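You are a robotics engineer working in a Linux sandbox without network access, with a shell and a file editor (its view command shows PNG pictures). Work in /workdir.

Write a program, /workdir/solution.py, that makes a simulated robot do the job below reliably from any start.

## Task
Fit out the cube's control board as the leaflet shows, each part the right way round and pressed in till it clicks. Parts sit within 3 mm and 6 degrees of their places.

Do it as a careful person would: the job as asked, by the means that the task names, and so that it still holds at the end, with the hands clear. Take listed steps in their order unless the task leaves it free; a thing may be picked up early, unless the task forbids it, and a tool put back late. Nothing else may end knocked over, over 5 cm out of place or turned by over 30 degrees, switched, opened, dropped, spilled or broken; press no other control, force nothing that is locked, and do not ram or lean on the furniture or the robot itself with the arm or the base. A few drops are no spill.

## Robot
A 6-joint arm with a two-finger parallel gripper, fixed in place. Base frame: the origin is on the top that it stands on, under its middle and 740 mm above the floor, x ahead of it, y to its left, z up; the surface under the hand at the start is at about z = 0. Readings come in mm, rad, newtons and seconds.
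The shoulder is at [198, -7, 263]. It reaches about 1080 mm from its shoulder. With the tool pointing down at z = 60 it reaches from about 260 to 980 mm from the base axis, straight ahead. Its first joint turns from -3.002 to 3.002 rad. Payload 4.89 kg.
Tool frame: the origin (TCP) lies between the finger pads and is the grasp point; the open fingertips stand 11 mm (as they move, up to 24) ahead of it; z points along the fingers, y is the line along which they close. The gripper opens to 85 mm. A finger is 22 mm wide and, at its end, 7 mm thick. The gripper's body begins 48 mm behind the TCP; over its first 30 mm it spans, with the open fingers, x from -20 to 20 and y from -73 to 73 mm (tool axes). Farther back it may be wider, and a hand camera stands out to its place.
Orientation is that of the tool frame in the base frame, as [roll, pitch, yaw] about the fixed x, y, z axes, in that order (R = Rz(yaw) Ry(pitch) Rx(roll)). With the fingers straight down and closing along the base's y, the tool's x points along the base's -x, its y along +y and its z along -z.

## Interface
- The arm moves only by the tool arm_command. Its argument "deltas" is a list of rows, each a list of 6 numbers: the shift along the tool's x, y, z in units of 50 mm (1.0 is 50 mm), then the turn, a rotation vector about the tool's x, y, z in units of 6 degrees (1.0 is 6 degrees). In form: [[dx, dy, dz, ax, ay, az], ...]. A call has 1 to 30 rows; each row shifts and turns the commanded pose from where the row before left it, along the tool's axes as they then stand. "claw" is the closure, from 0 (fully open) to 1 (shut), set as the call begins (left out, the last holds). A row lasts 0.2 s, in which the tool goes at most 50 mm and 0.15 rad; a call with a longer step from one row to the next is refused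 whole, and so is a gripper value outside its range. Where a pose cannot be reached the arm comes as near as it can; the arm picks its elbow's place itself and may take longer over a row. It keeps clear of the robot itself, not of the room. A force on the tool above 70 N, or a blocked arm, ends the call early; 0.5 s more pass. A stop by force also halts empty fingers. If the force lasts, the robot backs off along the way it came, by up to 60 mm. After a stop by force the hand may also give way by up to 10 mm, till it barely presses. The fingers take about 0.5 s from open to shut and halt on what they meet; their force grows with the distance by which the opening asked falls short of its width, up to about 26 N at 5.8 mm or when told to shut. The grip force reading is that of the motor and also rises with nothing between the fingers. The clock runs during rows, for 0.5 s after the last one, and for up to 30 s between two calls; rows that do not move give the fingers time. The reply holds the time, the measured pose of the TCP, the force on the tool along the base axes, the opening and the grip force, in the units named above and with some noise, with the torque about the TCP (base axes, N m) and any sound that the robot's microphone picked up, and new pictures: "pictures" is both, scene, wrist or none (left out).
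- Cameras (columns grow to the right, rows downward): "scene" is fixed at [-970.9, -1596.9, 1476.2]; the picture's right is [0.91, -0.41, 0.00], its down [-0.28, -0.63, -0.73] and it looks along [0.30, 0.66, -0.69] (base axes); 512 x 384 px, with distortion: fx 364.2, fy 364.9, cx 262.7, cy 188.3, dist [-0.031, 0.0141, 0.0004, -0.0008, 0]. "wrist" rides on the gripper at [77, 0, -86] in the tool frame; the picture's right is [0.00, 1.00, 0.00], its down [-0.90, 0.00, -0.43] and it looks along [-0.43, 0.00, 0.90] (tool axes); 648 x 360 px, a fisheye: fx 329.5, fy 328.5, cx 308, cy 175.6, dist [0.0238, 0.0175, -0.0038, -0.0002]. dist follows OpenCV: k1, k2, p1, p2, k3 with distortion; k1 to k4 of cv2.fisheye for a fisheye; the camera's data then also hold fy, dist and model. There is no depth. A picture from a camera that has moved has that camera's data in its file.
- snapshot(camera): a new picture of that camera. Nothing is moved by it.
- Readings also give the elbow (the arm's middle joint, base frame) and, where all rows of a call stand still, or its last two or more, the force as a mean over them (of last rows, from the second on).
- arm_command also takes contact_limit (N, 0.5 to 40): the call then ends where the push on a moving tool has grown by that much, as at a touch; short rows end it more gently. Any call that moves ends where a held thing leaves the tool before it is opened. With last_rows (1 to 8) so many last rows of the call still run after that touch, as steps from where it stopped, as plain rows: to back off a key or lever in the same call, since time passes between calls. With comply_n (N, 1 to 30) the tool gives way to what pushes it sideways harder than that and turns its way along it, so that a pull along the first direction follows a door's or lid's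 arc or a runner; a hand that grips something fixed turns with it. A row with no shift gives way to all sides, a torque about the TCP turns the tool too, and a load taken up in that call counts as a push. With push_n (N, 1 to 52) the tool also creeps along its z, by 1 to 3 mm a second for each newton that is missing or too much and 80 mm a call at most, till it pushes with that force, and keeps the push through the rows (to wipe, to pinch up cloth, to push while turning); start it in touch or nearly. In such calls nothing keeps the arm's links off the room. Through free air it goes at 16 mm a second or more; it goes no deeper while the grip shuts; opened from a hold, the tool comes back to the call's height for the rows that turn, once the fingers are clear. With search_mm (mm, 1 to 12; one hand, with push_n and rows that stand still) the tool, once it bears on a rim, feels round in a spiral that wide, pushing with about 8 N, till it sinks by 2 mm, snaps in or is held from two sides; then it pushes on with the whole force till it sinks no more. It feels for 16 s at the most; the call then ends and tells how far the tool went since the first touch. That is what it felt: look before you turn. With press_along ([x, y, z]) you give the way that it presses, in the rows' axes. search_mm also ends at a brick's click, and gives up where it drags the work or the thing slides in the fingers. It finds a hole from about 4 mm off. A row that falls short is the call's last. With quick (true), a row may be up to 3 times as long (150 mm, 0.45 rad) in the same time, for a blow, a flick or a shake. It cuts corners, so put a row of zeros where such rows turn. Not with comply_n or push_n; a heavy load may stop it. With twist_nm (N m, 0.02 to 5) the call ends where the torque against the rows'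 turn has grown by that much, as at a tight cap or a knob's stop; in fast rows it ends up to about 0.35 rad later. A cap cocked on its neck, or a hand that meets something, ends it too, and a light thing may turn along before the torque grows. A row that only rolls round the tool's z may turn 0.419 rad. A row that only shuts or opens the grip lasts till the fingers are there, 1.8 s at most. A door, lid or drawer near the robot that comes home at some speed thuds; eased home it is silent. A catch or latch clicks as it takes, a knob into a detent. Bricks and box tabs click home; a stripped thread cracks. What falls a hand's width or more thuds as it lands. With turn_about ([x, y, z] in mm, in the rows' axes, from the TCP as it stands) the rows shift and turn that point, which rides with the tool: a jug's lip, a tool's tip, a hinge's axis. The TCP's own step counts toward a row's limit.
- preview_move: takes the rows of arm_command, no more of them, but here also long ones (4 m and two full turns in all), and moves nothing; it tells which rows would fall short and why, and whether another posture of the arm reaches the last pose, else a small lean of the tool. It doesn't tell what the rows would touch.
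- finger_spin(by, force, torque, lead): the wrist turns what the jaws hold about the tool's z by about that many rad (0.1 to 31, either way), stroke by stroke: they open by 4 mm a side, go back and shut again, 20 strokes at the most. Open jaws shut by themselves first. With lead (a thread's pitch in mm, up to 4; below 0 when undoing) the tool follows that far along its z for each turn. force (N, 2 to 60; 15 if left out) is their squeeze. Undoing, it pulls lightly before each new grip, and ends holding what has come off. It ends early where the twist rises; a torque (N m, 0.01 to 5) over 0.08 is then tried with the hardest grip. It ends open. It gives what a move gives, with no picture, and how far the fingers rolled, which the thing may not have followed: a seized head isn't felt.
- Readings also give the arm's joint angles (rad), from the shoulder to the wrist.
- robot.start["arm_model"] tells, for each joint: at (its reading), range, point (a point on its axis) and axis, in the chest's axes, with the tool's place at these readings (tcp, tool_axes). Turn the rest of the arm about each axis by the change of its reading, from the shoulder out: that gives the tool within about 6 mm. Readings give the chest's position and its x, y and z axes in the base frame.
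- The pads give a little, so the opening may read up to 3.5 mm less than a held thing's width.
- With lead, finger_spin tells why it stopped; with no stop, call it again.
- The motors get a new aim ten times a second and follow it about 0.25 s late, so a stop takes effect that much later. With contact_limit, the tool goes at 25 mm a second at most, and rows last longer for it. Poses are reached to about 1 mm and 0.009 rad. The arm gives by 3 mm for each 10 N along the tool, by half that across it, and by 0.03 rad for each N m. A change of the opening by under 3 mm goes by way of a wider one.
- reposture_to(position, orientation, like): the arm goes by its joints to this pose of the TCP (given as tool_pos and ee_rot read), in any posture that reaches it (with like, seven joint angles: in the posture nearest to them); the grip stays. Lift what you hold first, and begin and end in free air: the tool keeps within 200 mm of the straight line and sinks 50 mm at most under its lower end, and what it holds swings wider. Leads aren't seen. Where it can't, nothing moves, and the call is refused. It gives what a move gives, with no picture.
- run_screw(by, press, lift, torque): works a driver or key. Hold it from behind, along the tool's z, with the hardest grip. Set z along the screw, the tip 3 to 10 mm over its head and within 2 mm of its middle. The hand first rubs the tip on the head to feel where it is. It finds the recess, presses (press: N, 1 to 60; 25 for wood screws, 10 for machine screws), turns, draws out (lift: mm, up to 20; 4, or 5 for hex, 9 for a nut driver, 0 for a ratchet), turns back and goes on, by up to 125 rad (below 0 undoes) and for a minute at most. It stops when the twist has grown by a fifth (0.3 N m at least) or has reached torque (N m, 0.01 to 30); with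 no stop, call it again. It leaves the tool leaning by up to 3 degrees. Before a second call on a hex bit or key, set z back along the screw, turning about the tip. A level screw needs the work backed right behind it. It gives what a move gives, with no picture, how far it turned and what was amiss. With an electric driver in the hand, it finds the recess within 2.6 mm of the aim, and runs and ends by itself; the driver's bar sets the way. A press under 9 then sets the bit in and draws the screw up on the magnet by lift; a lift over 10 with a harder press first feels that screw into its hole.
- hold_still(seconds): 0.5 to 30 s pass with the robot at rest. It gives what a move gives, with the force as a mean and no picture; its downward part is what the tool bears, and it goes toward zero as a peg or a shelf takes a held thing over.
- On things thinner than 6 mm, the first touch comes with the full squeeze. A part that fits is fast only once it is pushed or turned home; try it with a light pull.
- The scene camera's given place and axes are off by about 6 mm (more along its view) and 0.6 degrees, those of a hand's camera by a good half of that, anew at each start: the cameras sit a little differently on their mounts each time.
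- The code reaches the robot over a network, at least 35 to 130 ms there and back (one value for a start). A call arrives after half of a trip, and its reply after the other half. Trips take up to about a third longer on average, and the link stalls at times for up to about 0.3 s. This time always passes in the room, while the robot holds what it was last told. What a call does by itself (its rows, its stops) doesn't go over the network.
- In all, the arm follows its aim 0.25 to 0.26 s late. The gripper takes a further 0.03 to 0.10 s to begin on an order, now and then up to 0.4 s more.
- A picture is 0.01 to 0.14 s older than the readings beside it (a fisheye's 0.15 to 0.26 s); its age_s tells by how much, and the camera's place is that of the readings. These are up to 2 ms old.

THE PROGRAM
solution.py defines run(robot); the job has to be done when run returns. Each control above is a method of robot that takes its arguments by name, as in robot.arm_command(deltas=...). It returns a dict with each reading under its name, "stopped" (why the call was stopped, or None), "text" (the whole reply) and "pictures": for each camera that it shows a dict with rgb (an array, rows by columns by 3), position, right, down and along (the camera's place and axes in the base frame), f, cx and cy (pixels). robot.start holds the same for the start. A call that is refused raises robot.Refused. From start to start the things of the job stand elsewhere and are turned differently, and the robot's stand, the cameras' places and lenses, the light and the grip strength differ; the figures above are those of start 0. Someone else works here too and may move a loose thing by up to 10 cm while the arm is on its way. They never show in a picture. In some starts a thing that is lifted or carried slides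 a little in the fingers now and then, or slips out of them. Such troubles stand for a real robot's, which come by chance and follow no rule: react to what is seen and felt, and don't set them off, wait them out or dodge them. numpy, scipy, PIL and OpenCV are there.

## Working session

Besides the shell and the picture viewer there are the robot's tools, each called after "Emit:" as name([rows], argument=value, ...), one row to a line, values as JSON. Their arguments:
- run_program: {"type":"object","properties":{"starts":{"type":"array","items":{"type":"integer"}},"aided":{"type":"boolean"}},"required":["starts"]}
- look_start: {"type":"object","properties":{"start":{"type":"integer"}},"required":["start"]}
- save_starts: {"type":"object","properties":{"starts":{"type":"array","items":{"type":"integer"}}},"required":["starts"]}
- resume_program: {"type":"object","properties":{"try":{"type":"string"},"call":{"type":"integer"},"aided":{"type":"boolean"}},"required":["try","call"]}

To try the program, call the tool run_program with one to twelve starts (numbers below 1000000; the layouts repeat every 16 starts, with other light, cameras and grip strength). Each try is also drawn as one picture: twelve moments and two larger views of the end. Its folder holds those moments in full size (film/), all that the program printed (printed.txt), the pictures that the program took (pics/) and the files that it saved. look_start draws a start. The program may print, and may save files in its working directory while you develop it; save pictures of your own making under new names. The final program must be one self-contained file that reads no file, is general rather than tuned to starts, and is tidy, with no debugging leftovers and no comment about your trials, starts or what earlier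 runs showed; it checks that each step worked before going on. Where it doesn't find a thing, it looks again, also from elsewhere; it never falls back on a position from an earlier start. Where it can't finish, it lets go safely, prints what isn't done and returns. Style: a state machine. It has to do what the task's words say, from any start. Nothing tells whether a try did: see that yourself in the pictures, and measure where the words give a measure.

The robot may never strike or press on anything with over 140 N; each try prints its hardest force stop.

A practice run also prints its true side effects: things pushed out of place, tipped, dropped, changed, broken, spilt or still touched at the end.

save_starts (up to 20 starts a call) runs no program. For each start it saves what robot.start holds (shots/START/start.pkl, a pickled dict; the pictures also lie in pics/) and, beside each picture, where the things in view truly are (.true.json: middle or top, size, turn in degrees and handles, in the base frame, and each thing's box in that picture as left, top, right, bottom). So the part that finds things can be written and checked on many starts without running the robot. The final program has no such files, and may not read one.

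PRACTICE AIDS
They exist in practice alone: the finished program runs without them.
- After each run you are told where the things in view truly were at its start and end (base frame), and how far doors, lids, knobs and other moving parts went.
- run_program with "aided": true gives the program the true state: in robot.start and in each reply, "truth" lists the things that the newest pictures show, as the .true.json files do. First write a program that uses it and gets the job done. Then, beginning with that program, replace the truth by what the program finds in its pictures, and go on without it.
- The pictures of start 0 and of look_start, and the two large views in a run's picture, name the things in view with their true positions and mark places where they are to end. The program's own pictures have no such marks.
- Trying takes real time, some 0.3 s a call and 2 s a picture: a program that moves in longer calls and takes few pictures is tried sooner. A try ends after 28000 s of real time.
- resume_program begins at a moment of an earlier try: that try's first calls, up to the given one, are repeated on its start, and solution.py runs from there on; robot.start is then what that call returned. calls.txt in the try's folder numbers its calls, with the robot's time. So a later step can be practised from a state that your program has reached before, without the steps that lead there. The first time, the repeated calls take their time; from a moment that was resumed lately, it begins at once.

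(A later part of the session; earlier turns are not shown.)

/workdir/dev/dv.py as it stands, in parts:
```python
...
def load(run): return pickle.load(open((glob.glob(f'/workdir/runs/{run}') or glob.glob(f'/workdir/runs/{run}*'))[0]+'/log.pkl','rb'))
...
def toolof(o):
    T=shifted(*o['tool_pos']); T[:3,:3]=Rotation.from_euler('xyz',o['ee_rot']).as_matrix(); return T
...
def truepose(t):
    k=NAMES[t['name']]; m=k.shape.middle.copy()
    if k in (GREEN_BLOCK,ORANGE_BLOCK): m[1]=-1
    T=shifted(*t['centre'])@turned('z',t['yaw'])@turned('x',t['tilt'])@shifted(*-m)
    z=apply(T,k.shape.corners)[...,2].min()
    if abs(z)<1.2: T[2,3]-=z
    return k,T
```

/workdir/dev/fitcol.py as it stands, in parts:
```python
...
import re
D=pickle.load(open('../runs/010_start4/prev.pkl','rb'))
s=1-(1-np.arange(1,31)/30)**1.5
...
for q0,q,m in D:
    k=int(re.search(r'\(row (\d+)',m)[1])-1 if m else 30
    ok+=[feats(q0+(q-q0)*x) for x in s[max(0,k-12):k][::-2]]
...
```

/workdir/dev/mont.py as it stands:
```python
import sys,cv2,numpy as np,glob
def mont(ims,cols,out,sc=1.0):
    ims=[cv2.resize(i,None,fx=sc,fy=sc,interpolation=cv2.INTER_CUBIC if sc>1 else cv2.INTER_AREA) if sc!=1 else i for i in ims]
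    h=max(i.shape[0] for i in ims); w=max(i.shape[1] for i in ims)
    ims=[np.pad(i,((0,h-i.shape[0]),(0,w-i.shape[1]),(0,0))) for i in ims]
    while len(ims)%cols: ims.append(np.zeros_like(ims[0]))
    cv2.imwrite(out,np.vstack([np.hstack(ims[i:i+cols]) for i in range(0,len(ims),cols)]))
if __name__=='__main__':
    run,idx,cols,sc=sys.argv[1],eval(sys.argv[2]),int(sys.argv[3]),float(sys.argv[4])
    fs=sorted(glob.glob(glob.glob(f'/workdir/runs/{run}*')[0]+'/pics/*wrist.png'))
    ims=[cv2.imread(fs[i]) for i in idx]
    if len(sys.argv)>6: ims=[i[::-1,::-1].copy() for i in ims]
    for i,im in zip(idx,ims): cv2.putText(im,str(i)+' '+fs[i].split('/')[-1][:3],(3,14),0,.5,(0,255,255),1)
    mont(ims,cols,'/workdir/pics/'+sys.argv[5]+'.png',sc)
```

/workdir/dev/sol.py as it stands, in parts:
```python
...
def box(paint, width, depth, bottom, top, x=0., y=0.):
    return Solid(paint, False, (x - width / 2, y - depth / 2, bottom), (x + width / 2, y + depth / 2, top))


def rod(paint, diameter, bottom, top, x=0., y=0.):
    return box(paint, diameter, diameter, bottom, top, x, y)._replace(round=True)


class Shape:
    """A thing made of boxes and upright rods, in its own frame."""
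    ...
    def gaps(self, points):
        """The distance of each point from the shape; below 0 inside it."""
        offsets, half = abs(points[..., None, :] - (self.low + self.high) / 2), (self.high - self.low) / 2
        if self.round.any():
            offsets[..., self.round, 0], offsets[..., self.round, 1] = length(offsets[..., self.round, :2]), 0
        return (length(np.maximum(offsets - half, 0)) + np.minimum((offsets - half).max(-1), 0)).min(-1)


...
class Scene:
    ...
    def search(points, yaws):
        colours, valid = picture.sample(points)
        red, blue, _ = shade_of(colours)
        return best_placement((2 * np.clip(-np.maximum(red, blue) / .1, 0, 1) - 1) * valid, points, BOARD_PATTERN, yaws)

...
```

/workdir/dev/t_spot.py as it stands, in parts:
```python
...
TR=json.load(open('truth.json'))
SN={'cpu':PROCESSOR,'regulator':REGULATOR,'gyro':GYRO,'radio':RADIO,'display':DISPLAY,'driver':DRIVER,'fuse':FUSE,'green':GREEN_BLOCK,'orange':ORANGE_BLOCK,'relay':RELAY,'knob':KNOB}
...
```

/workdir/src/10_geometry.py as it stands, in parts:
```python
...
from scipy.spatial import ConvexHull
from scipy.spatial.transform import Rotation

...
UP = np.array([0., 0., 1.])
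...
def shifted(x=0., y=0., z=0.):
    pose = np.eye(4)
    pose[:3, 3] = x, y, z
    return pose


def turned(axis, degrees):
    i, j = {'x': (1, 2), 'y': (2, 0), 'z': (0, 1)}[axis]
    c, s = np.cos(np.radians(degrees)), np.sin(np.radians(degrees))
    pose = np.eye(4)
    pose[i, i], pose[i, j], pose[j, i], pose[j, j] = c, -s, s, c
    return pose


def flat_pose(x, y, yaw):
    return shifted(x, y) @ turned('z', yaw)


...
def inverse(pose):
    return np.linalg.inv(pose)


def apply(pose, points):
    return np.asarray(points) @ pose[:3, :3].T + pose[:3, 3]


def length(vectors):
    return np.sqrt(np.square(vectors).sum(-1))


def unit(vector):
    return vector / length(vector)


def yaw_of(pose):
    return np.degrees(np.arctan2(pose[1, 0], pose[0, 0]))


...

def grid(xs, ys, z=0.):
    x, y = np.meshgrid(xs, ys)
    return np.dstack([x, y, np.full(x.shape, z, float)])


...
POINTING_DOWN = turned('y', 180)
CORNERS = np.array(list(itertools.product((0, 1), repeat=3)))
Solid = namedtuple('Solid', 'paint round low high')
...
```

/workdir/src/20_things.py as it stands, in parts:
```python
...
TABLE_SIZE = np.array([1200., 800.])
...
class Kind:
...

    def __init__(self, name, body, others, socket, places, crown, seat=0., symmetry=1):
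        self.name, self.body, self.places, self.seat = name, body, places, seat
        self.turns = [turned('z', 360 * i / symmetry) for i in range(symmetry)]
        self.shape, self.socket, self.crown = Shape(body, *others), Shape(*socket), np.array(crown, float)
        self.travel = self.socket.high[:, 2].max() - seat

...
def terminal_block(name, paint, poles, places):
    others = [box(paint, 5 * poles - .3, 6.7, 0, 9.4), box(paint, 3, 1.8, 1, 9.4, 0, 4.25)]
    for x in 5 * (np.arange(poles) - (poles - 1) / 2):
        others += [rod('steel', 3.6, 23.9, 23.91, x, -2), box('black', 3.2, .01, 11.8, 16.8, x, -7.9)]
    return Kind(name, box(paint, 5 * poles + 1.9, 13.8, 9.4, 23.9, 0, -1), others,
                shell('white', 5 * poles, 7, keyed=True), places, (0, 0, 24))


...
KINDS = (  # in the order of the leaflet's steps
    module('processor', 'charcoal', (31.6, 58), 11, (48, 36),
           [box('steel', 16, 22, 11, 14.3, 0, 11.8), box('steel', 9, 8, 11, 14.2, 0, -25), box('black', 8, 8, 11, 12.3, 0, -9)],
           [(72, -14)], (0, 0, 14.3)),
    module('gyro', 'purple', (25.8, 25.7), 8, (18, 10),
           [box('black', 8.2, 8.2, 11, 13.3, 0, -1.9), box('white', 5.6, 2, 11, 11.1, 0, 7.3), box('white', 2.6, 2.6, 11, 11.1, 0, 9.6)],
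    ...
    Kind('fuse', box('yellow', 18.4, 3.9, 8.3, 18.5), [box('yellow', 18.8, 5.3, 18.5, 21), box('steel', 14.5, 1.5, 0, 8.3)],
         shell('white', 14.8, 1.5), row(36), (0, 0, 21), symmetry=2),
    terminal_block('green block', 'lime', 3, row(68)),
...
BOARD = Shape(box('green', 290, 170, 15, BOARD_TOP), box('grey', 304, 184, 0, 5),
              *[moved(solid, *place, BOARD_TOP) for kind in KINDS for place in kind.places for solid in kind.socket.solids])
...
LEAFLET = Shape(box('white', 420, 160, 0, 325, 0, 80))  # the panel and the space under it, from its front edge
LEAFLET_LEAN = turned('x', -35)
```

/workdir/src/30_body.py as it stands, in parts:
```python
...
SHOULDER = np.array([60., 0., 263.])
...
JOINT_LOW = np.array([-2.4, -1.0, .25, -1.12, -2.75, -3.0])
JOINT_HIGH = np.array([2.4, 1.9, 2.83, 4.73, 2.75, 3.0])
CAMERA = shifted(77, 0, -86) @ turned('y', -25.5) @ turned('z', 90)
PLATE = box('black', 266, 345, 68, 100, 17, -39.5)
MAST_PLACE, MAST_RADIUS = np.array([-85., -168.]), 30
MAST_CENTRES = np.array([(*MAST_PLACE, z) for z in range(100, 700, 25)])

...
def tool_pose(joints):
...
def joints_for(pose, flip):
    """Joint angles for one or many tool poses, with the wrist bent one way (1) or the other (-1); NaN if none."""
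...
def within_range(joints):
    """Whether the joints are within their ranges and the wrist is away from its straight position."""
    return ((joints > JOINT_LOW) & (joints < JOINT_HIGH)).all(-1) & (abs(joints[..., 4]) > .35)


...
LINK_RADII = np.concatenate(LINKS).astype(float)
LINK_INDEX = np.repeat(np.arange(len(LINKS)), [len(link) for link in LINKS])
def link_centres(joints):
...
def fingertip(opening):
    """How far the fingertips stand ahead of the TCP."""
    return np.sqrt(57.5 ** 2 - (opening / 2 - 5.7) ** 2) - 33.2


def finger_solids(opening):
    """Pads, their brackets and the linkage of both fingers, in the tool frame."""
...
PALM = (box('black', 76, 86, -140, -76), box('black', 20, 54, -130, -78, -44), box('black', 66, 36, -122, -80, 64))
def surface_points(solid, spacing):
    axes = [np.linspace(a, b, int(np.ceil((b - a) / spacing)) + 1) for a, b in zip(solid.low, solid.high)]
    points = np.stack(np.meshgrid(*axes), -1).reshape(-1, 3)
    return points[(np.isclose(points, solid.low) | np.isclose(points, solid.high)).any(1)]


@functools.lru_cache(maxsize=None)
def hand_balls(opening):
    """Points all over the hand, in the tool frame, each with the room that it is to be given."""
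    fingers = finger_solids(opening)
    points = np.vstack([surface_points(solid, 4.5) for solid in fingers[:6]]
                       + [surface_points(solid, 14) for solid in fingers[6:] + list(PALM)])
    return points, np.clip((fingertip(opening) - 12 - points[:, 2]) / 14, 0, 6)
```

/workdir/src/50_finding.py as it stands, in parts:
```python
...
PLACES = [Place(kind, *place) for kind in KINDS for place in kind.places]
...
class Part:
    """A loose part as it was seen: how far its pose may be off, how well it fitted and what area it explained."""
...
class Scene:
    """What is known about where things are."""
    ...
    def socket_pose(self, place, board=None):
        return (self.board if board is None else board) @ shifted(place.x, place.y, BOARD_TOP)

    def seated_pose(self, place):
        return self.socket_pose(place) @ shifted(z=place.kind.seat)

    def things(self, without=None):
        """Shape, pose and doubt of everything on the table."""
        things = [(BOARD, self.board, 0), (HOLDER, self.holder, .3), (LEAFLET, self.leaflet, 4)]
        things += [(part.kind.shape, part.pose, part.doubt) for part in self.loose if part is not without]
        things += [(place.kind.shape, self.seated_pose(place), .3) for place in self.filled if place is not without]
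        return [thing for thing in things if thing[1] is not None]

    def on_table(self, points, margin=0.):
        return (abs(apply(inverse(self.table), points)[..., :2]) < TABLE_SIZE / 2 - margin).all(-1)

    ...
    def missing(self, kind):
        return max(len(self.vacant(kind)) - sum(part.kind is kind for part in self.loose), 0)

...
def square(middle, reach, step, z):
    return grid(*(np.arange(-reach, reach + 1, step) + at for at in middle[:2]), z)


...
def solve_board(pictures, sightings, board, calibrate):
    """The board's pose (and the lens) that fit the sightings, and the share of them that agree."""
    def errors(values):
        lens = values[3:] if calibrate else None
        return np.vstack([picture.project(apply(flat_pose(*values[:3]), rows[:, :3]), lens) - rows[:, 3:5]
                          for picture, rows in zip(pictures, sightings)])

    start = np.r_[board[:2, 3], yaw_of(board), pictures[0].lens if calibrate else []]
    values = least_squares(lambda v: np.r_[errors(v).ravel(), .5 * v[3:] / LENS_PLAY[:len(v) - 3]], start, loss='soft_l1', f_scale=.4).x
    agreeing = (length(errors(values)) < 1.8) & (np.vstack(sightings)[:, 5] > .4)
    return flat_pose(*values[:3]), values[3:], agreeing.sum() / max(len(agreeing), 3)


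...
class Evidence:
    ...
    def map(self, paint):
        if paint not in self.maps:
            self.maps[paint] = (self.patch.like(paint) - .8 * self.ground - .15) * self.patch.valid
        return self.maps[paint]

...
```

```bash
cd /workdir; python - <<'E'
p='src/30_body.py'; s=open(p).read()
s=s.replace('''MAST_CENTRES =''','''STAND = Shape(PLATE, box('black', 150, 150, 0, 68), rod('black', 2 * MAST_RADIUS, 100, 1200, *MAST_PLACE))
MAST_CENTRES =''')
s+='''

@functools.lru_cache(maxsize=None)
def hand_outline(opening):
    """Fewer points of the hand, for the way through free air."""
    fingers = finger_solids(opening)
    return np.vstack([surface_points(solid, 30) for solid in fingers[:2] + fingers[6:12] + fingers[18:20] + list(PALM)])


def self_gaps(joints, hand):
    """The least room between the robot's own pieces, for each posture with its points of the hand."""
    def between(points, radii, links):
        balls = centres[:, links]
        squares = (points ** 2).sum(-1)[..., None] + (balls ** 2).sum(-1)[:, None] - 2 * points @ balls.swapaxes(1, 2)
        return ((np.sqrt(abs(squares)) - LINK_RADII[links]).min(-1) - radii).min(-1)

    centres, moving, wrist = link_centres(joints), LINK_INDEX >= 1, LINK_INDEX >= 5
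    return np.array([(STAND.gaps(centres[:, moving]) - LINK_RADII[moving]).min(-1), STAND.gaps(hand).min(-1),
                   between(centres[:, wrist], LINK_RADII[wrist], LINK_INDEX <= 2), between(hand, 0, LINK_INDEX <= 4)])
'''
open(p,'w').write(s)
E
cd dev; cat > t_col.py <<'E'
from dv import *
import re
D=pickle.load(open('../runs/010_start4/prev.pkl','rb'))
s=1-(1-np.arange(1,31)/30)**1.5; ok=[];bad=[]; print(len(hand_outline(85)),len(hand_balls(85)[0])); t0=time.time()
for q0,q,m in D:
    k=int(re.search(r'\(row (\d+)',m)[1])-1 if m else 30
    Q=q0+(q-q0)*s[:,None]; T=tool_pose(Q); G=self_gaps(Q,hand_outline(85)@T[:,:3,:3].swapaxes(1,2)+T[:,None,:3,3]).T
    ok.append(G[:k])
    if m: bad.append((G[k],Q[k],m))
print((time.time()-t0)/len(D))
ok=np.vstack(ok); print('ok lowest',np.percentile(ok,[0,.1,.5,1],axis=0).T.round())
for j in range(4): print(j,np.sort([g[j] for g,_,_ in bad if g.argmin()==j])[::-1].round()[:25],sum(g.argmin()==j for g,_,_ in bad))
for g,q,m in bad:
    if g.min()>6: print(g.round(),q,within_range(q),tool_pose(q)[:3,3].round(),m[:60])
E
python t_col.py | head -40
```

```text
204 1414
0.004221732914447785
ok lowest [[-83. -18.  -2.   6.]
 [-15.  -9.  -2.   6.]
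 [-15.  -7.   5.  12.]
 [-35. -17.   4.  12.]]
0 [20. 19. 18. 17. 17. 16. 15. 15. 14. 13. 13. 12. 12. 10. 10.  9.  9.  9.  7.  6.  6.  6.  6.  6.  3.] 143
1 [35. 25. 23. 22. 16. 15. 15.  6.  4.  3.  3.  2.  2.  2.  1. -1. -1. -1. -1. -3. -3. -4. -4. -5. -6.] 41
2 [  3.   2.   2.  -1.  -2.  -4.  -6.  -8.  -8.  -9. -10. -11. -11. -12. -12. -13. -13. -14. -15. -15. -18.] 21
3 [ 23.  23.  13.   7.   4.   0.  -1.  -2.  -3.  -4.  -8.  -8.  -8. -10. -13. -15. -18. -18. -18. -20. -24. -25. -28. -31. -33.] 28
[ 13. 105. 217.  78.] [-1.91 -0.23  2.04  1.54  1.84  0.21] True [  20. -324.  333.] row 17, 18, 19, 20, 21, 22, 23, 24, 25, 26, 27, 28, 29, 30 (
[ 20. 216. 186. 154.] [-1.88 -0.19  2.2   1.58  0.9   0.  ] True [ 245. -361.  300.] row 29 (row 29: the arm would meet the robot's body; short b
[ 17. 200. 219. 100.] [-1.89 -0.2   2.01  1.82  1.57  1.42] True [  64. -420.  343.] row 16, 17, 18, 19, 20, 21, 22, 23, 24, 25, 26, 27, 28, 29, 
[ 19.  15. 156.  67.] [-1.82  0.35  2.31  1.85  1.98 -2.04] True [  40. -237.   90.] row 21, 22, 23, 24, 25, 26, 27, 28, 29, 30 (row 21: the arm 
[ 13.  85. 142.  70.] [-1.9  -0.02  2.36  2.    1.91 -0.04] True [  16. -292.  165.] row 24, 25, 26, 27, 28, 29, 30 (row 24: the arm would meet t
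[  7. 180. 151. 139.] [-1.3   0.91  2.39  3.7   1.15  0.39] True [ 406. -373.  -30.] row 17, 18, 19, 20, 21, 22, 23, 24, 25, 26, 27, 28, 29, 30 (
[  9. 182. 214.  95.] [-1.93 -0.12  2.04  1.92  1.57 -1.41] True [  38. -439.  307.] row 25, 26, 27, 28, 29, 30 (row 25: the arm would meet the r
[  6. 112.  97. 102.] [-1.86  0.06  2.5   2.57  1.57  0.2 ] True [  93. -364.  116.] row 20, 21, 22, 23, 24, 25, 26, 27, 28, 29, 30 (row 20: the 
[ 17. 184. 207. 118.] [-1.9  -0.24  2.09  1.66  1.44  2.51] True [ 113. -362.  311.] row 24, 25, 26, 27, 28, 29, 30 (row 24: the arm would meet t
[ 72. 213. 125.  23.] [-1.46 -0.7   2.23  0.93  1.48  0.05] True [221. -46. 348.] row 19, 20, 21, 22, 23, 24, 25, 26, 27, 28, 29 (row 19: the 
[ 15. 133. 128. 100.] [-1.9   0.14  2.41  2.55  1.57 -0.04] True [  66. -402.  117.] row 20, 21, 22, 23, 24, 25, 26, 27, 28, 29, 30 (row 20: the 
[ 10.  14. 111.  68.] [-1.89  0.18  2.47  2.14  2.02 -2.16] True [  12. -240.   97.] row 21, 22, 23, 24, 25, 26, 27, 28, 29, 30 (row 21: the arm 
[  9. 155. 145. 120.] [-1.89  0.88  2.41  3.87  1.34  0.12] True [  91. -515.    3.] row 19, 20, 21, 22, 23, 24, 25, 26, 27, 28, 29, 30 (row 19: 
[ 19. 165. 135. 100.] [-1.87 -0.01  2.38  2.38  1.57 -0.12] True [  79. -392.  163.] row 25, 26, 27, 28, 29, 30 (row 25: the arm would meet the r
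[  9.  85. 145.  57.] [-1.86 -0.2   2.35  1.92  1.87 -1.22] True [  39. -295.  217.] row 17, 18, 19, 20, 21, 22, 23, 24, 25, 26, 27, 28, 29, 30 (
[ 16. 173. 170. 107.] [-1.89 -0.13  2.25  2.12  1.57  0.91] True [  67. -401.  238.] row 15, 16, 17, 18, 19, 20, 21, 22, 23, 24, 25, 26, 27, 28, 
[ 10. 133. 209. 106.] [-1.9  -0.28  2.1   1.37  1.5  -0.15] True [ 123. -281.  312.] row 23, 24, 25, 26, 27, 28, 29, 30 (row 23: the arm would me
[ 12. 128. 214.  90.] [-1.92 -0.21  2.06  1.41  1.73  1.79] True [  58. -292.  311.] row 23, 24, 25, 26, 27, 28, 29, 30 (row 23: the arm would me
[ 15. 187. 209. 100.] [-1.89 -0.16  2.07  1.91  1.57 -0.09] True [  59. -423.  310.] row 24, 25, 26, 27, 28, 29, 30 (row 24: the arm would meet t
[22. 16. 18. 26.] [-1.81  0.05  2.47 -0.62 -1.57  1.22] True [ 155. -178.  127.] row 14, 15, 16, 17, 18, 19, 20, 21, 22, 23, 24, 25, 26, 27, 
[ 91.  15. 113.  66.] [ 0.81  0.76  2.1  -1.05 -2.01  2.38] True [161. 152. 106.] row 20, 21, 22, 23, 24, 25, 26, 27 (row 20: the arm would me
[91. 94. 37.  7.] [-1.16 -0.1   2.41 -0.83 -1.57 -1.5 ] True [242. -82. 180.] row 14, 15, 16, 17, 18, 19, 20, 21, 22, 23, 24, 25, 26, 27 (
[18. 58. 49. 35.] [-1.88 -0.01  2.36 -0.79 -1.57  1.31] True [ 134. -207.  169.] row 18, 19, 20, 21, 22, 23, 24, 25, 26, 27, 28, 29, 30 (row 
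[ 12. 107.  78.  88.] [-1.91  0.09  2.38  0.13 -1.72 -0.15] True [  23. -395.  142.] row 19, 20, 21, 22, 23, 24, 25, 26, 27, 28, 29, 30 (row 19: 
[ 91. 315. 121.  23.] [-0.78  0.24  2.27  3.59 -1.52  0.64] True [280. -12. 562.] row 20, 21, 22, 23, 24, 25, 26, 27, 28, 29, 30 (row 20: the 
[ 70.  35. 114.  72.] [-1.52  0.52  2.09 -0.98 -1.88 -1.51] True [ 131. -217.  130.] row 16, 17, 18, 19, 20, 21, 22, 23, 24, 25, 26, 27, 28, 29 (
[91. 23. 95. 63.] [-1.37  0.48  2.19 -0.87 -1.81  1.09] True [ 174. -174.  114.] row 13, 14, 15, 16, 17, 18, 19, 20, 21, 22, 23, 24, 25, 26, 
[45. 22. 49. 70.] [-1.75  0.18  2.37 -0.59 -1.57  1.96] True [ 158. -214.  114.] row 18, 19, 20, 21, 22, 23, 24, 25, 26, 27, 28, 29, 30 (row 
[14. 63. 58. 47.] [-1.9   0.01  2.33 -0.8  -1.57  1.24] True [ 126. -220.  174.] row 16, 17, 18, 19, 20, 21, 22, 23, 24, 25, 26, 27, 28, 29, 
[53. 25. 97. 86.] [-1.58  0.4   2.18 -0.87 -1.77 -0.29] True [ 145. -210.  128.] row 16, 17, 18, 19, 20, 21, 22, 23, 24, 25, 26, 27, 28, 29 (
```

```bash
cd /workdir; sed -i 's/\[:, 5\] > .4)/[:, 5] > .6)/' src/50_finding.py; sed -i 's/    return np.array(\[(STAND.gaps/    return np.min([(STAND.gaps/; s/between(hand, 0, LINK_INDEX <= 4)\])/between(hand, 0, LINK_INDEX <= 4)], 0)/' src/30_body.py
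python - <<'E'
p='src/10_geometry.py'; s=open(p).read()
s=s.replace('''def length(vectors)''','''def apply_each(poses, points):
    return points @ poses[:, :3, :3].swapaxes(1, 2) + poses[:, None, :3, 3]


def length(vectors)''')
s=s.replace('''def grid(xs''','''def lean_of(tools):
    return np.degrees(np.arccos(np.clip(-tools[..., 2, 2], -1, 1)))


def grid(xs''')
s=s.replace('''CORNERS = np''','''CORNERS = np''')
open(p,'w').write(s)
E
cat > src/60_room.py <<'E'


# ------------------------------------------------------------------------------- keeping clear

CLEAR_HEIGHT, ABOVE_LEAFLET = 52., 290.
TIGHT, ROOMY = 7., 24.  # the least and the wanted room between the arm and itself, the leaflet or the wall
FLIPS = (1, -1)
Access = namedtuple('Access', 'cost tool flip opening way')  # way: shifts of the tool, from free air down to none
NO_ACCESS = Access(np.inf, None, None, None, None)


def hand_directions(leans, step):
    """Tool orientations all round the vertical, upright and leaning to all sides."""
    tilts = [np.eye(4)] + [turned('z', side) @ turned('x', lean) @ turned('z', -side) for lean in leans for side in range(0, 360, 45)]
    return np.array([tilt @ turned('z', yaw) @ POINTING_DOWN for tilt in tilts for yaw in range(0, 360, step)])


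class Room:
    """The free space in a scene, and the ways through it for an arm that now has these joint angles."""

    def __init__(self, scene, joints, without=None, tight=TIGHT):
        self.scene, self.joints, self.tight = scene, joints, tight
        self.floor = ABOVE_LEAFLET if scene.leaflet is None else CLEAR_HEIGHT
        self.things = [thing for thing in scene.things(without) if thing[0] not in (BOARD, LEAFLET)]
        if scene.board is not None:
            self.things += [(Shape(*BOARD.solids[:2]), scene.board, 0)]
            self.things += [(place.kind.socket, scene.socket_pose(place), 0) for place in PLACES]
        self.middles = np.reshape([apply(pose, shape.middle) for shape, pose, _ in self.things], (-1, 3))
        self.radii = np.array([shape.radius + doubt for shape, _, doubt in self.things])

    def arm_gaps(self, joints, hand):
        """For each posture, the least room to the robot itself, the table, the leaflet and the wall."""
        centres, hand = link_centres(joints), apply_each(tool_pose(joints), hand)
        points, radii = np.hstack([centres, hand]), np.r_[LINK_RADII, np.zeros(hand.shape[1])]
        gaps = TABLE_SIZE[1] / 2 - 10 - apply(inverse(self.scene.table), points)[..., 1]
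        if self.scene.leaflet is not None:
            gaps = np.minimum(gaps, LEAFLET.gaps(apply(inverse(self.scene.leaflet), points)) - 3)
        return np.min([self_gaps(joints, hand), (gaps - radii).min(1), (centres[..., 2] - LINK_RADII).min(1) - 25], 0)

    def things_gap(self, points, radii, reach=5.):
        """The least room between balls and the things on the table, as far as it is less than reach."""
        low = points[:, 2] - radii < CLEAR_HEIGHT
        points, radii, least = points[low], radii[low], reach
        near = cdist(self.middles, points) < self.radii[:, None] + radii + reach
        for index in np.flatnonzero(near.any(1)):
            (shape, pose, doubt), these = self.things[index], near[index]
            least = min(least, (shape.gaps(apply(inverse(pose), points[these])) - radii[these]).min() - doubt)
        return least

    def pose_costs(self, tools, flip, opening, slack=0.):
        """How awkward each tool pose is for the arm; infinite where it can't be taken."""
        joints, costs = joints_for(tools, flip), np.full(tools.shape[:-2], np.inf)
        usable = within_range(joints)
        if usable.any():
            joints = joints[usable]
            gaps = slack + np.concatenate([self.arm_gaps(joints[i:i + 200], hand_outline(opening)) for i in range(0, len(joints), 200)])
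            spare = np.minimum(joints - JOINT_LOW, JOINT_HIGH - joints).min(1)
            costs[usable] = (np.where(gaps < self.tight, np.inf, (np.maximum(ROOMY - gaps, 0) / 6) ** 2) + np.maximum(1 - spare / .08, 0)
                             + (lean_of(tools[usable]) / 42) ** 2 + .3 * (flip < 0) + (flip * self.joints[4] < 0))
        return costs

    def access(self, tool, flip, width, plays, level, load=None, straight=3.):
        """How the hand gets to a pose by a thing of this width that rests on this level, opened by one of plays."""
        points, radii = hand_balls(width)
        points = apply(tool, points)
        if (points[:, 2] - radii).min() < -.3:
            return NO_ACCESS
        free = abs(points[:, 2] - level - 1) > 1.4
        shut_gap, options = self.things_gap(points[free], radii[free]), []
        for play in plays if shut_gap > 1 else ():
            points, radii = hand_balls(min(width + play, 85))
            points = apply(tool, points)
            free = abs(points[:, 2] - level - 1) > 1.4
            gap = min(shut_gap, self.things_gap(points[free], radii[free]))
            if gap > 1:
                options.append(((1.6 / gap) ** 2 + .6 * (plays[0] / play - 1), min(width + play, 85)))
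            if gap == shut_gap:
                break
        if not options:
            return NO_ACCESS
        cost, opening = min(options)
        points, radii = hand_balls(opening)
        if load is not None:
            points, radii = np.vstack([points, load]), np.r_[radii, np.zeros(len(load))]
        rise, first = max(CLEAR_HEIGHT - level, 12) * UP, straight * UP
        aside = unit((.2 * unit(tool[:3, 3]) - tool[:3, 2]) * (1, 1, 0))
        for out in (0, 45, 100):
            way = [rise + out * aside, first + out * aside, first, 0 * UP] if out else [rise, first, 0 * UP]
            tools = np.array([shifted(*shift) @ tool for a, b in zip(way, way[1:]) for shift in np.linspace(a, b, 4)])
            awkward = self.pose_costs(tools, flip, opening).max()
            if awkward < np.inf and min(self.things_gap(apply(pose, points), radii) for pose in tools[1:-4]) > .8:
                return Access(cost + awkward + out / 50, tool, flip, opening, way)
        return NO_ACCESS

    def stretch(self, start, end, hand):
        """The tool poses of a direct move between two postures, or None if it isn't free."""
        count = int(max(length(np.subtract(*tool_pose([start, end])[:, :3, 3])) / 40, abs(end - start).sum() / .14)) + 2
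        postures = np.linspace(start, end, count)
        options = [postures]
        if start[4] * end[4] > 0:
            tools = tool_pose(postures)
            tools[:, :3, 3] = np.linspace(tools[0, :3, 3], tools[-1, :3, 3], count)
            level = joints_for(tools, np.sign(start[4]))
            if within_range(level[1:-1]).all() and abs(np.diff(level, axis=0)).max() < .25:
                options.insert(0, level)
        elif not np.allclose(np.delete(start, 4), np.delete(end, 4)):
            return None
        for postures in options:
            tools, gaps = tool_pose(postures), self.arm_gaps(postures, hand)
            heights = apply_each(tools, hand)[..., 2].min(1)
            if gaps.min() > min(ROOMY, gaps[0], gaps[-1]) - 1 and heights.min() > min(self.floor, heights[0], heights[-1]) - 4:
                return list(tools)

    def stopovers(self, start, goal):
        """Postures to go by: above both ends, nearer to the open table, and those where the wrist can bend over."""
        hub = (SHOULDER + 480 * unit((apply(self.scene.table, (0, -100, 0)) - SHOULDER) * (1, 1, 0))) * (1, 1, 0)
        for joints in (start, goal):
            tool, flip = tool_pose(joints), np.sign(joints[4])
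            for share, rise in ((0, 20), (0, 70), (0, 150), (0, 290), (.3, 15), (.4, 110), (1, 50), (1, 260)):
                pose = shifted(*share * (hub - tool[:3, 3]) * (1, 1, 0) + rise * UP) @ tool
                yield joints_for(pose, flip)
                yield np.r_[joints_for(shifted(*pose[:3, 3]) @ POINTING_DOWN, flip)[:5], joints[5]]
            if start[4] * goal[4] < 0:
                for swing in (0, -.4, .4):
                    base = joints_for(shifted(*hub) @ POINTING_DOWN, 1)[0] + swing
                    yield np.array([base, 0, 1.9, 1.9 - np.pi / 2, .5 * flip, (start[5] + goal[5]) / 2])

    def route(self, goal, hand):
        """The tool poses of the shortest free way to a posture, or None."""
        def effort(a, b):
            return abs(nodes[a] - nodes[b]).sum() + length(places[a] - places[b]) / 300 + .1

        stops = np.array([joints for joints in self.stopovers(self.joints, goal) if within_range(joints)])
        stops = stops[(self.arm_gaps(stops, hand) > ROOMY - 6) & (apply_each(tool_pose(stops), hand)[..., 2].min(1) > self.floor)]
        nodes = np.vstack([self.joints, goal, stops])
        places, ways = tool_pose(nodes)[:, :3, 3], {}
        queue = [(0, 0, 0, 0)]
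        while queue and 1 not in ways:
            _, spent, node, before = heapq.heappop(queue)
            tools = None if node in ways else self.stretch(nodes[before], nodes[node], hand)
            if tools:
                ways[node] = ways[before] + tools[1:] if node else []
                for other in set(range(len(nodes))) - set(ways):
                    heapq.heappush(queue, (spent + effort(node, other) + effort(other, 1), spent + effort(node, other), other, node))
        return ways.get(1)

    def route_to_best(self, tools, costs, hand):
        """The way to the cheapest of these tool poses that can be reached, or None."""
        costs = np.where(apply_each(tools, hand)[..., 2].min(1) < self.floor, np.inf, costs)
        tools, costs = tools[costs < np.inf], costs[costs < np.inf]
        joints = np.vstack([joints_for(tools, flip) for flip in FLIPS])
        costs = np.concatenate([costs + self.pose_costs(tools, flip, 85, -8) for flip in FLIPS])
        costs += np.nan_to_num(abs(joints - self.joints).sum(1)) / 8
        for index in np.argsort(costs)[:6]:
            route = self.route(joints[index], hand) if costs[index] < np.inf else None
            if route:
                return route

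    def close_views(self, point, radius, distance, earlier=()):
        """Tool poses that show what is round a point from a slant, with costs; best from other sides than earlier."""
        sight = turned('y', -30)[:3, 2]
        tools = np.vstack([shifted(*point) @ hand_directions((20, 40, 60), 20) @ shifted(*-CAMERA[:3, 3] - far * distance * sight)
                           for far in (1, 1.25, 1.6)])
        lines = (tools @ CAMERA)[:, :3, 3] - point
        ways = lines / length(lines)[:, None]
        costs = 4 * (length(lines) / distance - 1) + ((np.degrees(np.arcsin(ways[:, 2])) - 56) / 20) ** 2
        for picture in earlier:
            costs += 3 * np.exp(-(length(ways - unit(picture.eye - point)) / .5) ** 2)
        shares = np.linspace(.1, .9, 12)
        passed = point + lines[:, None] * shares[:, None]
        hidden = np.minimum(STAND.gaps(passed), LEAFLET.gaps(apply(inverse(self.scene.leaflet), passed))) / (radius * (1 - shares) + 3)
        return tools, np.where((hidden.min(1) < .1) | (ways[:, 2] < .45), np.inf, costs + 8 * np.maximum(1 - hidden.min(1), 0))
E
cat > src/70_grasps.py <<'E'


# ------------------------------------------------------------------------------ choosing grasps

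Grasp = namedtuple('Grasp', 'cost tool width height')  # tool: in the part's frame; height: of the pads over its rest
Plan = namedtuple('Plan', 'cost grasp pick drop')
NO_PLAN = Plan(np.inf, None, None, None)
PICK_PLAYS, DROP_PLAYS = (14, 8, 5), (7, 4)
PAD_HALF_WIDTH = 11.


@functools.lru_cache(maxsize=None)
def grasps_for(kind, up):
    """The grasps of a part that has this direction of its own upward: a list for each direction of the hand."""
    up, low, high = unit(np.array(up)), kind.shape.low[0], kind.shape.high[0]
    centre, groups = (low + high) / 2, []
    rest = (kind.shape.corners @ up).min()
    top = (kind.shape.corners[0] @ up).max() - rest
    heights, offsets = np.meshgrid(np.arange(2.5, top - 2, 2) if top > 7.5 else [0.], np.arange(-24, 24.1), indexing='ij')
    for axis, side, lean in itertools.product((0, 1), (1, -1), range(-60, 61, 5)):
        closing = side * np.eye(3)[axis]
        if abs(closing @ up) > (.1 if kind.body.round and abs(up[2]) < .5 else .75):
            continue
        half = (high - low) / 2 * (UP if kind.body.round else 1 - abs(closing))
        face = surface_points(Solid(None, False, -half, half), 1.)
        normal = unit(up - closing * (closing @ up))
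        across = np.cross(normal, closing)
        axes = np.c_[across, closing, -normal] @ turned('y', lean)[:3, :3]
        width = round(high[axis] - low[axis], 1)
        dip = PAD_HALF_WIDTH * abs(axes[:, 0] @ up) + (width / 2 + 11) * abs(closing @ up)
        tips = ((rest + heights + dip - centre @ up) / (normal @ up))[..., None] * normal + offsets[..., None] * across
        on_pad = (face - tips[..., None, :]) @ axes
        inside = np.minimum(PAD_HALF_WIDTH - abs(on_pad[..., 0]), -on_pad[..., 2])
        bite, shares = inside.max(-1), (inside > 0) / np.maximum((inside > 0).sum(-1, keepdims=True), 1)
        middle = shares @ face
        spread = shares @ np.square(face).sum(1) - np.square(middle).sum(-1)
        costs = 9 / np.maximum(bite, .1) ** 2 + 6 / (spread + .1) + (length((middle + centre)[..., :2]) / (2 + length(half[:2]) / 4)) ** 2
        costs += np.where(bite > 2.4, .5 / (1 + heights) + (offsets / 30) ** 2, np.inf)
        group = []
        for i, best in enumerate(costs.argmin(1)):
            for j in best + np.array((0, -2, 2, -4, 4) if top <= 7.5 else (0, -3, 3, -7, 7)):
                if 0 <= j < costs.shape[1] and costs[i, j] < 6:
                    tool = shifted(*centre + tips[i, j] - fingertip(width) * axes[:, 2])
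                    tool[:3, :3] = axes
                    group.append(Grasp(costs[i, j], tool, width, heights[i, j]))
        if group:
            groups.append(sorted(group, key=lambda grasp: grasp.cost))
    return groups


def grasps_at(kind, pose):
    return grasps_for(kind, tuple(pose[2, :3].round(2)))


@functools.lru_cache(maxsize=None)
def part_points(kind):
    return np.vstack([surface_points(solid, 8) for solid in kind.shape.solids[:3]])


class Site:
    """The poses that a part may have at one spot, each with its cost, and how the hand gets at them."""

    def __init__(self, room, kind, poses, plays, extras=0., straight=4.):
        self.room, self.kind, self.poses, self.plays, self.straight = room, kind, np.array(poses), plays, straight
        self.extras = extras + np.zeros(len(poses))
        self.estimates, self.accesses = {}, {}

    def estimate(self, groups, flip):
        """Roughly the least cost for each pose and each direction of the hand."""
        if (id(groups), flip) not in self.estimates:
            tools = self.poses[:, None] @ np.array([group[0].tool for group in groups])
            width = min(group[0].width for group in groups)
            self.estimates[id(groups), flip] = self.room.pose_costs(tools, flip, width, 8) + self.extras[:, None]
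        return self.estimates[id(groups), flip]

    def access(self, grasp, flip, estimates=None):
        if (id(grasp), flip) not in self.accesses:
            best, load = NO_ACCESS, apply(inverse(grasp.tool), part_points(self.kind))
            if estimates is None:
                estimates = self.room.pose_costs(self.poses @ grasp.tool, flip, grasp.width) + self.extras
            for index in np.argsort(estimates):
                if estimates[index] + .2 < best.cost:
                    pose = self.poses[index]
                    level = apply(pose, self.kind.shape.corners)[..., 2].min()
                    access = self.room.access(pose @ grasp.tool, flip, grasp.width, self.plays, level, load, self.straight)
                    best = min(best, access._replace(cost=access.cost + self.extras[index]), key=lambda option: option.cost)
            self.accesses[id(grasp), flip] = best
        return self.accesses[id(grasp), flip]


def lying_site(room, kind, pose):
    turns = kind.turns if kind.body.round and abs(pose[2, 2]) > .99 else kind.turns[:1]
    return Site(room, kind, [pose @ turn for turn in turns[:3]], PICK_PLAYS)


def socket_site(room, place):
    """The part pushed home in its socket or, where the fingers have no room for that, most of the way."""
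    kind, seated = place.kind, room.scene.seated_pose(place)
    poses = [shifted(z=short) @ seated @ turn for short in (0, 3) for turn in kind.turns]
    return Site(room, kind, poses, DROP_PLAYS, np.repeat((0, 1.5), len(kind.turns)), kind.travel + 2)


def best_transfer(source, target, limit=np.inf):
    """The cheapest plan to take a part from one site to another in one grasp."""
    groups, best, options = grasps_at(source.kind, source.poses[0]), NO_PLAN, []
    for flip in FLIPS if groups else ():
        here, there = source.estimate(groups, flip), target.estimate(groups, flip)
        options += [(here[:, i].min() + there[:, i].min() + grasp.cost, grasp, flip, here[:, i], there[:, i])
                    for i in np.flatnonzero(here.min(0) + there.min(0) < limit) for grasp in groups[i]]
    for estimate, grasp, flip, here, there in sorted(options, key=lambda option: option[0]):
        if estimate + .4 > min(best.cost, limit):
            break
        drop = target.access(grasp, flip, there)
        if grasp.cost + drop.cost + here.min() < min(best.cost, limit):
            pick = source.access(grasp, flip, here)
            best = min(best, Plan(grasp.cost + pick.cost + drop.cost, grasp, pick, drop), key=lambda plan: plan.cost)
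    return best


def free_spots(room, near, count):
    """Points of the bare table where a part can be set down and taken up again with ease."""
    scene = room.scene
    points = square(scene.table[:3, 3], 720, 20, 8).reshape(-1, 3)
    points = points[scene.on_table(points, 110) & (abs(length(points[:, :2] - SHOULDER[:2]) - 540) < 260)]
    gaps = np.min([shape.gaps(apply(inverse(pose), points)) for shape, pose, _ in room.things], 0)
    far = np.minimum(STAND.gaps(points + 70 * UP), LEAFLET.gaps(apply(inverse(scene.leaflet), points)))
    costs = (50 / np.maximum(gaps, 1)) ** 2 + (110 / np.maximum(far, 1)) ** 2 + length(points - near) / 600
    costs += ((length(points[:, :2] - SHOULDER[:2]) - 540) / 200) ** 2
    spots = []
    for _ in range(count):
        spots.append(points[costs.argmin()] * (1, 1, 0))
        costs[length(points - spots[-1]) < 110] = np.inf
    return spots


def plan_transfer(room, part, place):
    """A plan for the part, and whether it ends in the socket or only where a better grasp can be had."""
    kind = part.kind
    source, socket = lying_site(room, kind, part.pose), socket_site(room, place)
    direct = best_transfer(source, socket)
    best, least = None, direct.cost - 2
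    same = [rest for rest in kind.rests if any((rest @ turn)[2, :3] @ part.pose[2, :3] > .98 for turn in kind.turns)]
    steady = [rest for rest in kind.rests if not (kind.top_heavy and abs(rest[2, 2]) > .9)]
    spots = free_spots(room, (part.middle + socket.poses[0, :3, 3]) / 2, 3) if least > 2.5 else []
    for rest in sorted(steady, key=lambda rest: (not any(rest is other for other in same), -rest[2, 2])):
        detour = 30 - 10 * rest[2, 2] if rest[2, 2] > part.pose[2, 2] + .3 else np.inf
        for spot, yaw in itertools.product(spots, range(0, 360, 30)):
            stage = lying_site(room, kind, flat_pose(*spot[:2], yaw) @ rest)
            onward = min(best_transfer(stage, socket, least - 1).cost, detour)
            plan = best_transfer(source, stage, least - onward) if onward < least else NO_PLAN
            if plan.cost + onward < least:
                best, least = plan, plan.cost + onward
        if least < 16:
            break
    return (best, False) if best else (direct, True)


def plan_set_down(room, kind, grasp):
    """The access to a free spot where the held part can be laid down as nearly as possible the way it is held."""
    held = tool_pose(room.joints) @ inverse(grasp.tool)
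    rests = [rest @ turn for rest in kind.rests for turn in kind.turns[:2]]
    poses = [flat_pose(*spot[:2], yaw) @ rest for spot in free_spots(room, held[:3, 3], 3) for yaw in range(0, 360, 30) for rest in rests]
    extras = np.array([3. * (kind.top_heavy and abs(pose[2, 2]) > .9) + 1 - pose[2, 2] for pose in poses])
    site = Site(room, kind, poses + [shifted(z=4) @ pose for pose in poses], DROP_PLAYS, np.r_[extras, extras + 3])
    return site.access(grasp, np.sign(room.joints[4]))


def plan_press(room, place):
    """The access for the shut fingertips to the crown of a part in its socket."""
    kind, seated = place.kind, room.scene.seated_pose(place)
    tools = hand_directions((15, 30, 45, 60), 30)
    end = np.array([(x, y, fingertip(0)) for x in (-PAD_HALF_WIDTH, PAD_HALF_WIDTH) for y in (-7.5, 7.5)])
    corners = apply_each(tools, end)
    lowest = corners[..., 2:] < corners[..., 2:].min(1, keepdims=True) + .01
    tools[:, :3, 3] = kind.crown - (corners * lowest).sum(1) / lowest.sum(1)
    options, best = [], NO_ACCESS
    for flip in FLIPS:
        travel = np.nan_to_num(abs(joints_for(seated @ tools, flip) - room.joints).sum(1)) / 8
        options += zip(room.pose_costs(seated @ tools, flip, 0) + travel, travel, tools, [flip] * len(tools))
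    taller = [solid for solid in kind.shape.solids if solid.high[2] > kind.crown[2] + .5]
    for estimate, travel, tool, flip in sorted(options, key=lambda option: option[0]):
        if estimate < best.cost and not (taller and Shape(*taller).gaps(apply(tool, hand_balls(0)[0])).min() < 1):
            access = room.access(seated @ tool, flip, 0, (.1,), apply(seated, kind.crown)[2])
            best = min(best, access._replace(cost=access.cost + travel), key=lambda option: option.cost)
    return best
E
python - <<'E'
p='src/10_geometry.py'; s=open(p).read()
s=s.replace('''from scipy.spatial.transform''','''from scipy.spatial.distance import cdist
from scipy.spatial.transform''')
open(p,'w').write(s)
p='src/20_things.py'; s=open(p).read()
s=s.replace('''seat=0., symmetry=1):
        self.name, self.body, self.places, self.seat = name, body, places, seat''','''seat=0., symmetry=1, top_heavy=False):
        self.name, self.body, self.places, self.seat, self.top_heavy = name, body, places, seat, top_heavy''')
s=s.replace("places, (0, 0, 24))","places, (0, 0, 24), top_heavy=True)").replace("symmetry=2)","symmetry=2, top_heavy=True)")
open(p,'w').write(s)
E
cd dev; cat > t_plan.py <<'E'
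from t_spot import *
def true_scene(s):
    sc=Scene(); sc.table,sc.board,sc.leaflet,sc.holder,F=pickle.load(open(f'/workdir/dev/found{s}.pkl','rb'))
    tr={t['name']:flat_pose(*t['centre'][:2],t['yaw']) for t in TR[str(s)]}
    sc.board=tr['board']; sc.holder=tr.get('holder',flat_pose(*sc.holder[:2,3],yaw_of(sc.table)))
    if 'leaflet' in tr: sc.leaflet=tr['leaflet']@shifted(0,-96.5)@LEAFLET_LEAN
    sc.loose=[Part(*truepose(t),.5) for t in TR[str(s)] if t['name'] in SN]
    for k,T in F:
        p=Part(KINDS[k],T,.5)
        if sc.missing(p.kind) and all(length(p.middle-o.middle)>18 for o in sc.loose): sc.loose.append(p)
    return sc
if __name__=='__main__':
  for s in map(int,sys.argv[1:]):
    sc=true_scene(s); q=joints_for(toolof(load(f'00[78]_start{s}')[0]),1); out=[]; T0=time.time()
    def go(room,tool,flip,hand,tag):
        global q
        g=joints_for(tool,flip); room.joints=q; r=room.route(g,hand); q=g
        return f' NOROUTE-{tag}' if r is None else (f' {tag}{len(r)}' if len(r)>70 else '')
    for place in PLACES:
        parts=[p for p in sc.loose if p.kind is place.kind]; txt=place.kind.name[:3]
        if not parts: out.append(txt+' none'); continue
        part=parts[0]
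        for n in range(3):
            t0=time.time(); room=Room(sc,q,part); r=room.route_to_best(*room.close_views(part.middle,part.kind.shape.radius,175),hand_outline(85))
            if r is None: txt+=' NOVIEW'
            else:
                e=(r[-1]@CAMERA)[:3,3]; q=min((joints_for(r[-1],f) for f in FLIPS),key=lambda j:room.pose_costs(r[-1][None],np.sign(j[4]),85,-8)[0] if np.isfinite(j).all() else np.inf)
                if length(e-part.middle)>180: txt+=f' v{length(e-part.middle):.0f}'
            room=Room(sc,q,part); plan,final=plan_transfer(room,part,place)
            if plan.cost==np.inf: txt+=f' NOPLAN {time.time()-t0:.0f}s'; break
            txt+=go(room,shifted(*plan.pick.way[0])@plan.pick.tool,plan.pick.flip,hand_outline(plan.pick.opening),'a')
            txt+=go(room,shifted(*plan.drop.way[0])@plan.drop.tool,plan.pick.flip,np.vstack([hand_outline(plan.grasp.width),apply(inverse(plan.grasp.tool),part_points(part.kind))]),'c')
            dt=time.time()-t0; end=plan.drop.tool@inverse(plan.grasp.tool)
            txt+=f' {"" if final else "S"}{plan.cost:.1f}'+('B' if plan.pick.flip<0 else '')+(f'({lean_of(plan.pick.tool):.0f}/{lean_of(plan.drop.tool):.0f})' if lean_of(plan.pick.tool)>1 else '')+('p' if final and end[2,3]>sc.seated_pose(place)[2,3]+1 else '')+(f' {dt:.0f}s' if dt>8 else '')
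            if final: break
            part.pose=end
        sc.loose.remove(part); a=plan_press(Room(sc,q),place); sc.filled.add(place)
        if a.cost>2.5: txt+=f' press{a.cost:.1f}'
        out.append(txt)
    print(s,round(time.time()-T0),' | '.join(out),flush=True)
E
timeout 550 python t_plan.py 0
```

```text
0 53 pro v219 2.9(35/35) | gyr 1.3 | reg S1.2(20/20) 0.9 | dis 1.8(15/15) | rad 1.0(5/5) | dri 1.2 | dri 3.8(30/30) | dri 1.2 | fus 6.9(40/46) | fus 8.6(45/41) | fus 6.2(50/36) | gre 0.8 | gre 0.8 | gre v219 NOPLAN 18s | rel 0.5 | ora NOPLAN 14s | kno 0.8 | kno 0.8 | kno 0.8
```

```bash
cd /workdir/dev; cat > t_dbg.py <<'E'
from t_plan import *
for s in range(16):
    sc=true_scene(s); q=joints_for(toolof(load(f'00[78]_start{s}')[0]),1); sc.filled=set(PLACES[:11]); sc.loose=[]
    room=Room(sc,q); out=[]
    for place in (PLACES[11],PLACES[13],PLACES[15]):
      r=[]
      for yaw in (90,-90):
        for flip in FLIPS:
            tools=np.array([sc.seated_pose(place)@shifted(0,3,15)@turned('x',-l)@turned('z',yaw)@POINTING_DOWN@shifted(z=-24) for l in range(0,65,5)])
            J=joints_for(tools,flip); ok=within_range(J); g=np.where(ok,room.arm_gaps(np.nan_to_num(J),hand_outline(17)),-99)
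            r.append(5*max(np.flatnonzero(g>10),default=-1))
      out.append(r)
    print(s,apply(inverse(sc.board),sc.leaflet[:3,3])[:2].round(),np.array(out).tolist(), (tools[6]@CAMERA)[2,3].round())
E
python t_dbg.py
```

```text
0 [-87. 161.] [[35, 20, 25, 20], [35, 15, 25, 15], [35, 10, 25, 10]] 88.0
1 [  0. 162.] [[35, 0, 25, 0], [35, 5, 25, 5], [35, 5, 25, 5]] 88.0
2 [274.  91.] [[40, 60, 40, 60], [-5, 60, 40, -5], [-5, 60, 50, -5]] 88.0
3 [ 19. 163.] [[35, 10, 25, 10], [35, 10, 25, 10], [35, 5, 5, 15]] 88.0
4 [ -1. 166.] [[35, 20, 25, 20], [35, 15, 25, 15], [35, 10, 25, 10]] 88.0
5 [ 13. 183.] [[40, 20, 30, 20], [40, 20, 30, 20], [40, 15, 30, 15]] 88.0
6 [ 20. 161.] [[35, 20, 25, 20], [35, 20, 25, 20], [35, 15, 25, 15]] 88.0
7 [-188.  -46.] [[60, 60, 60, 60], [60, 60, 60, 60], [15, 55, 15, 55]] 88.0
8 [-281.   64.] [[60, 60, 60, 60], [55, 55, 55, 55], [10, 50, 10, 50]] 88.0
9 [ 22. 159.] [[35, 20, 25, 20], [35, 20, 25, 20], [35, 20, 20, 20]] 88.0
10 [ -9. 133.] [[30, 15, 15, 15], [30, 15, 15, 15], [30, 15, 10, 10]] 88.0
11 [-196.  156.] [[55, 35, 50, 35], [60, 45, 60, 45], [60, 40, 60, 40]] 88.0
12 [ 32. 166.] [[35, 20, 25, 20], [35, 20, 25, 20], [35, 15, 25, 15]] 88.0
13 [ 83. 126.] [[25, 15, 10, 10], [30, 15, 10, 10], [30, 15, 10, 10]] 88.0
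14 [ -9. 162.] [[35, 20, 20, 20], [35, 15, 25, 15], [35, 10, 25, 10]] 88.0
15 [ -8. 163.] [[35, 20, 25, 20], [35, 25, 25, 25], [35, 25, 25, 25]] 88.0
```

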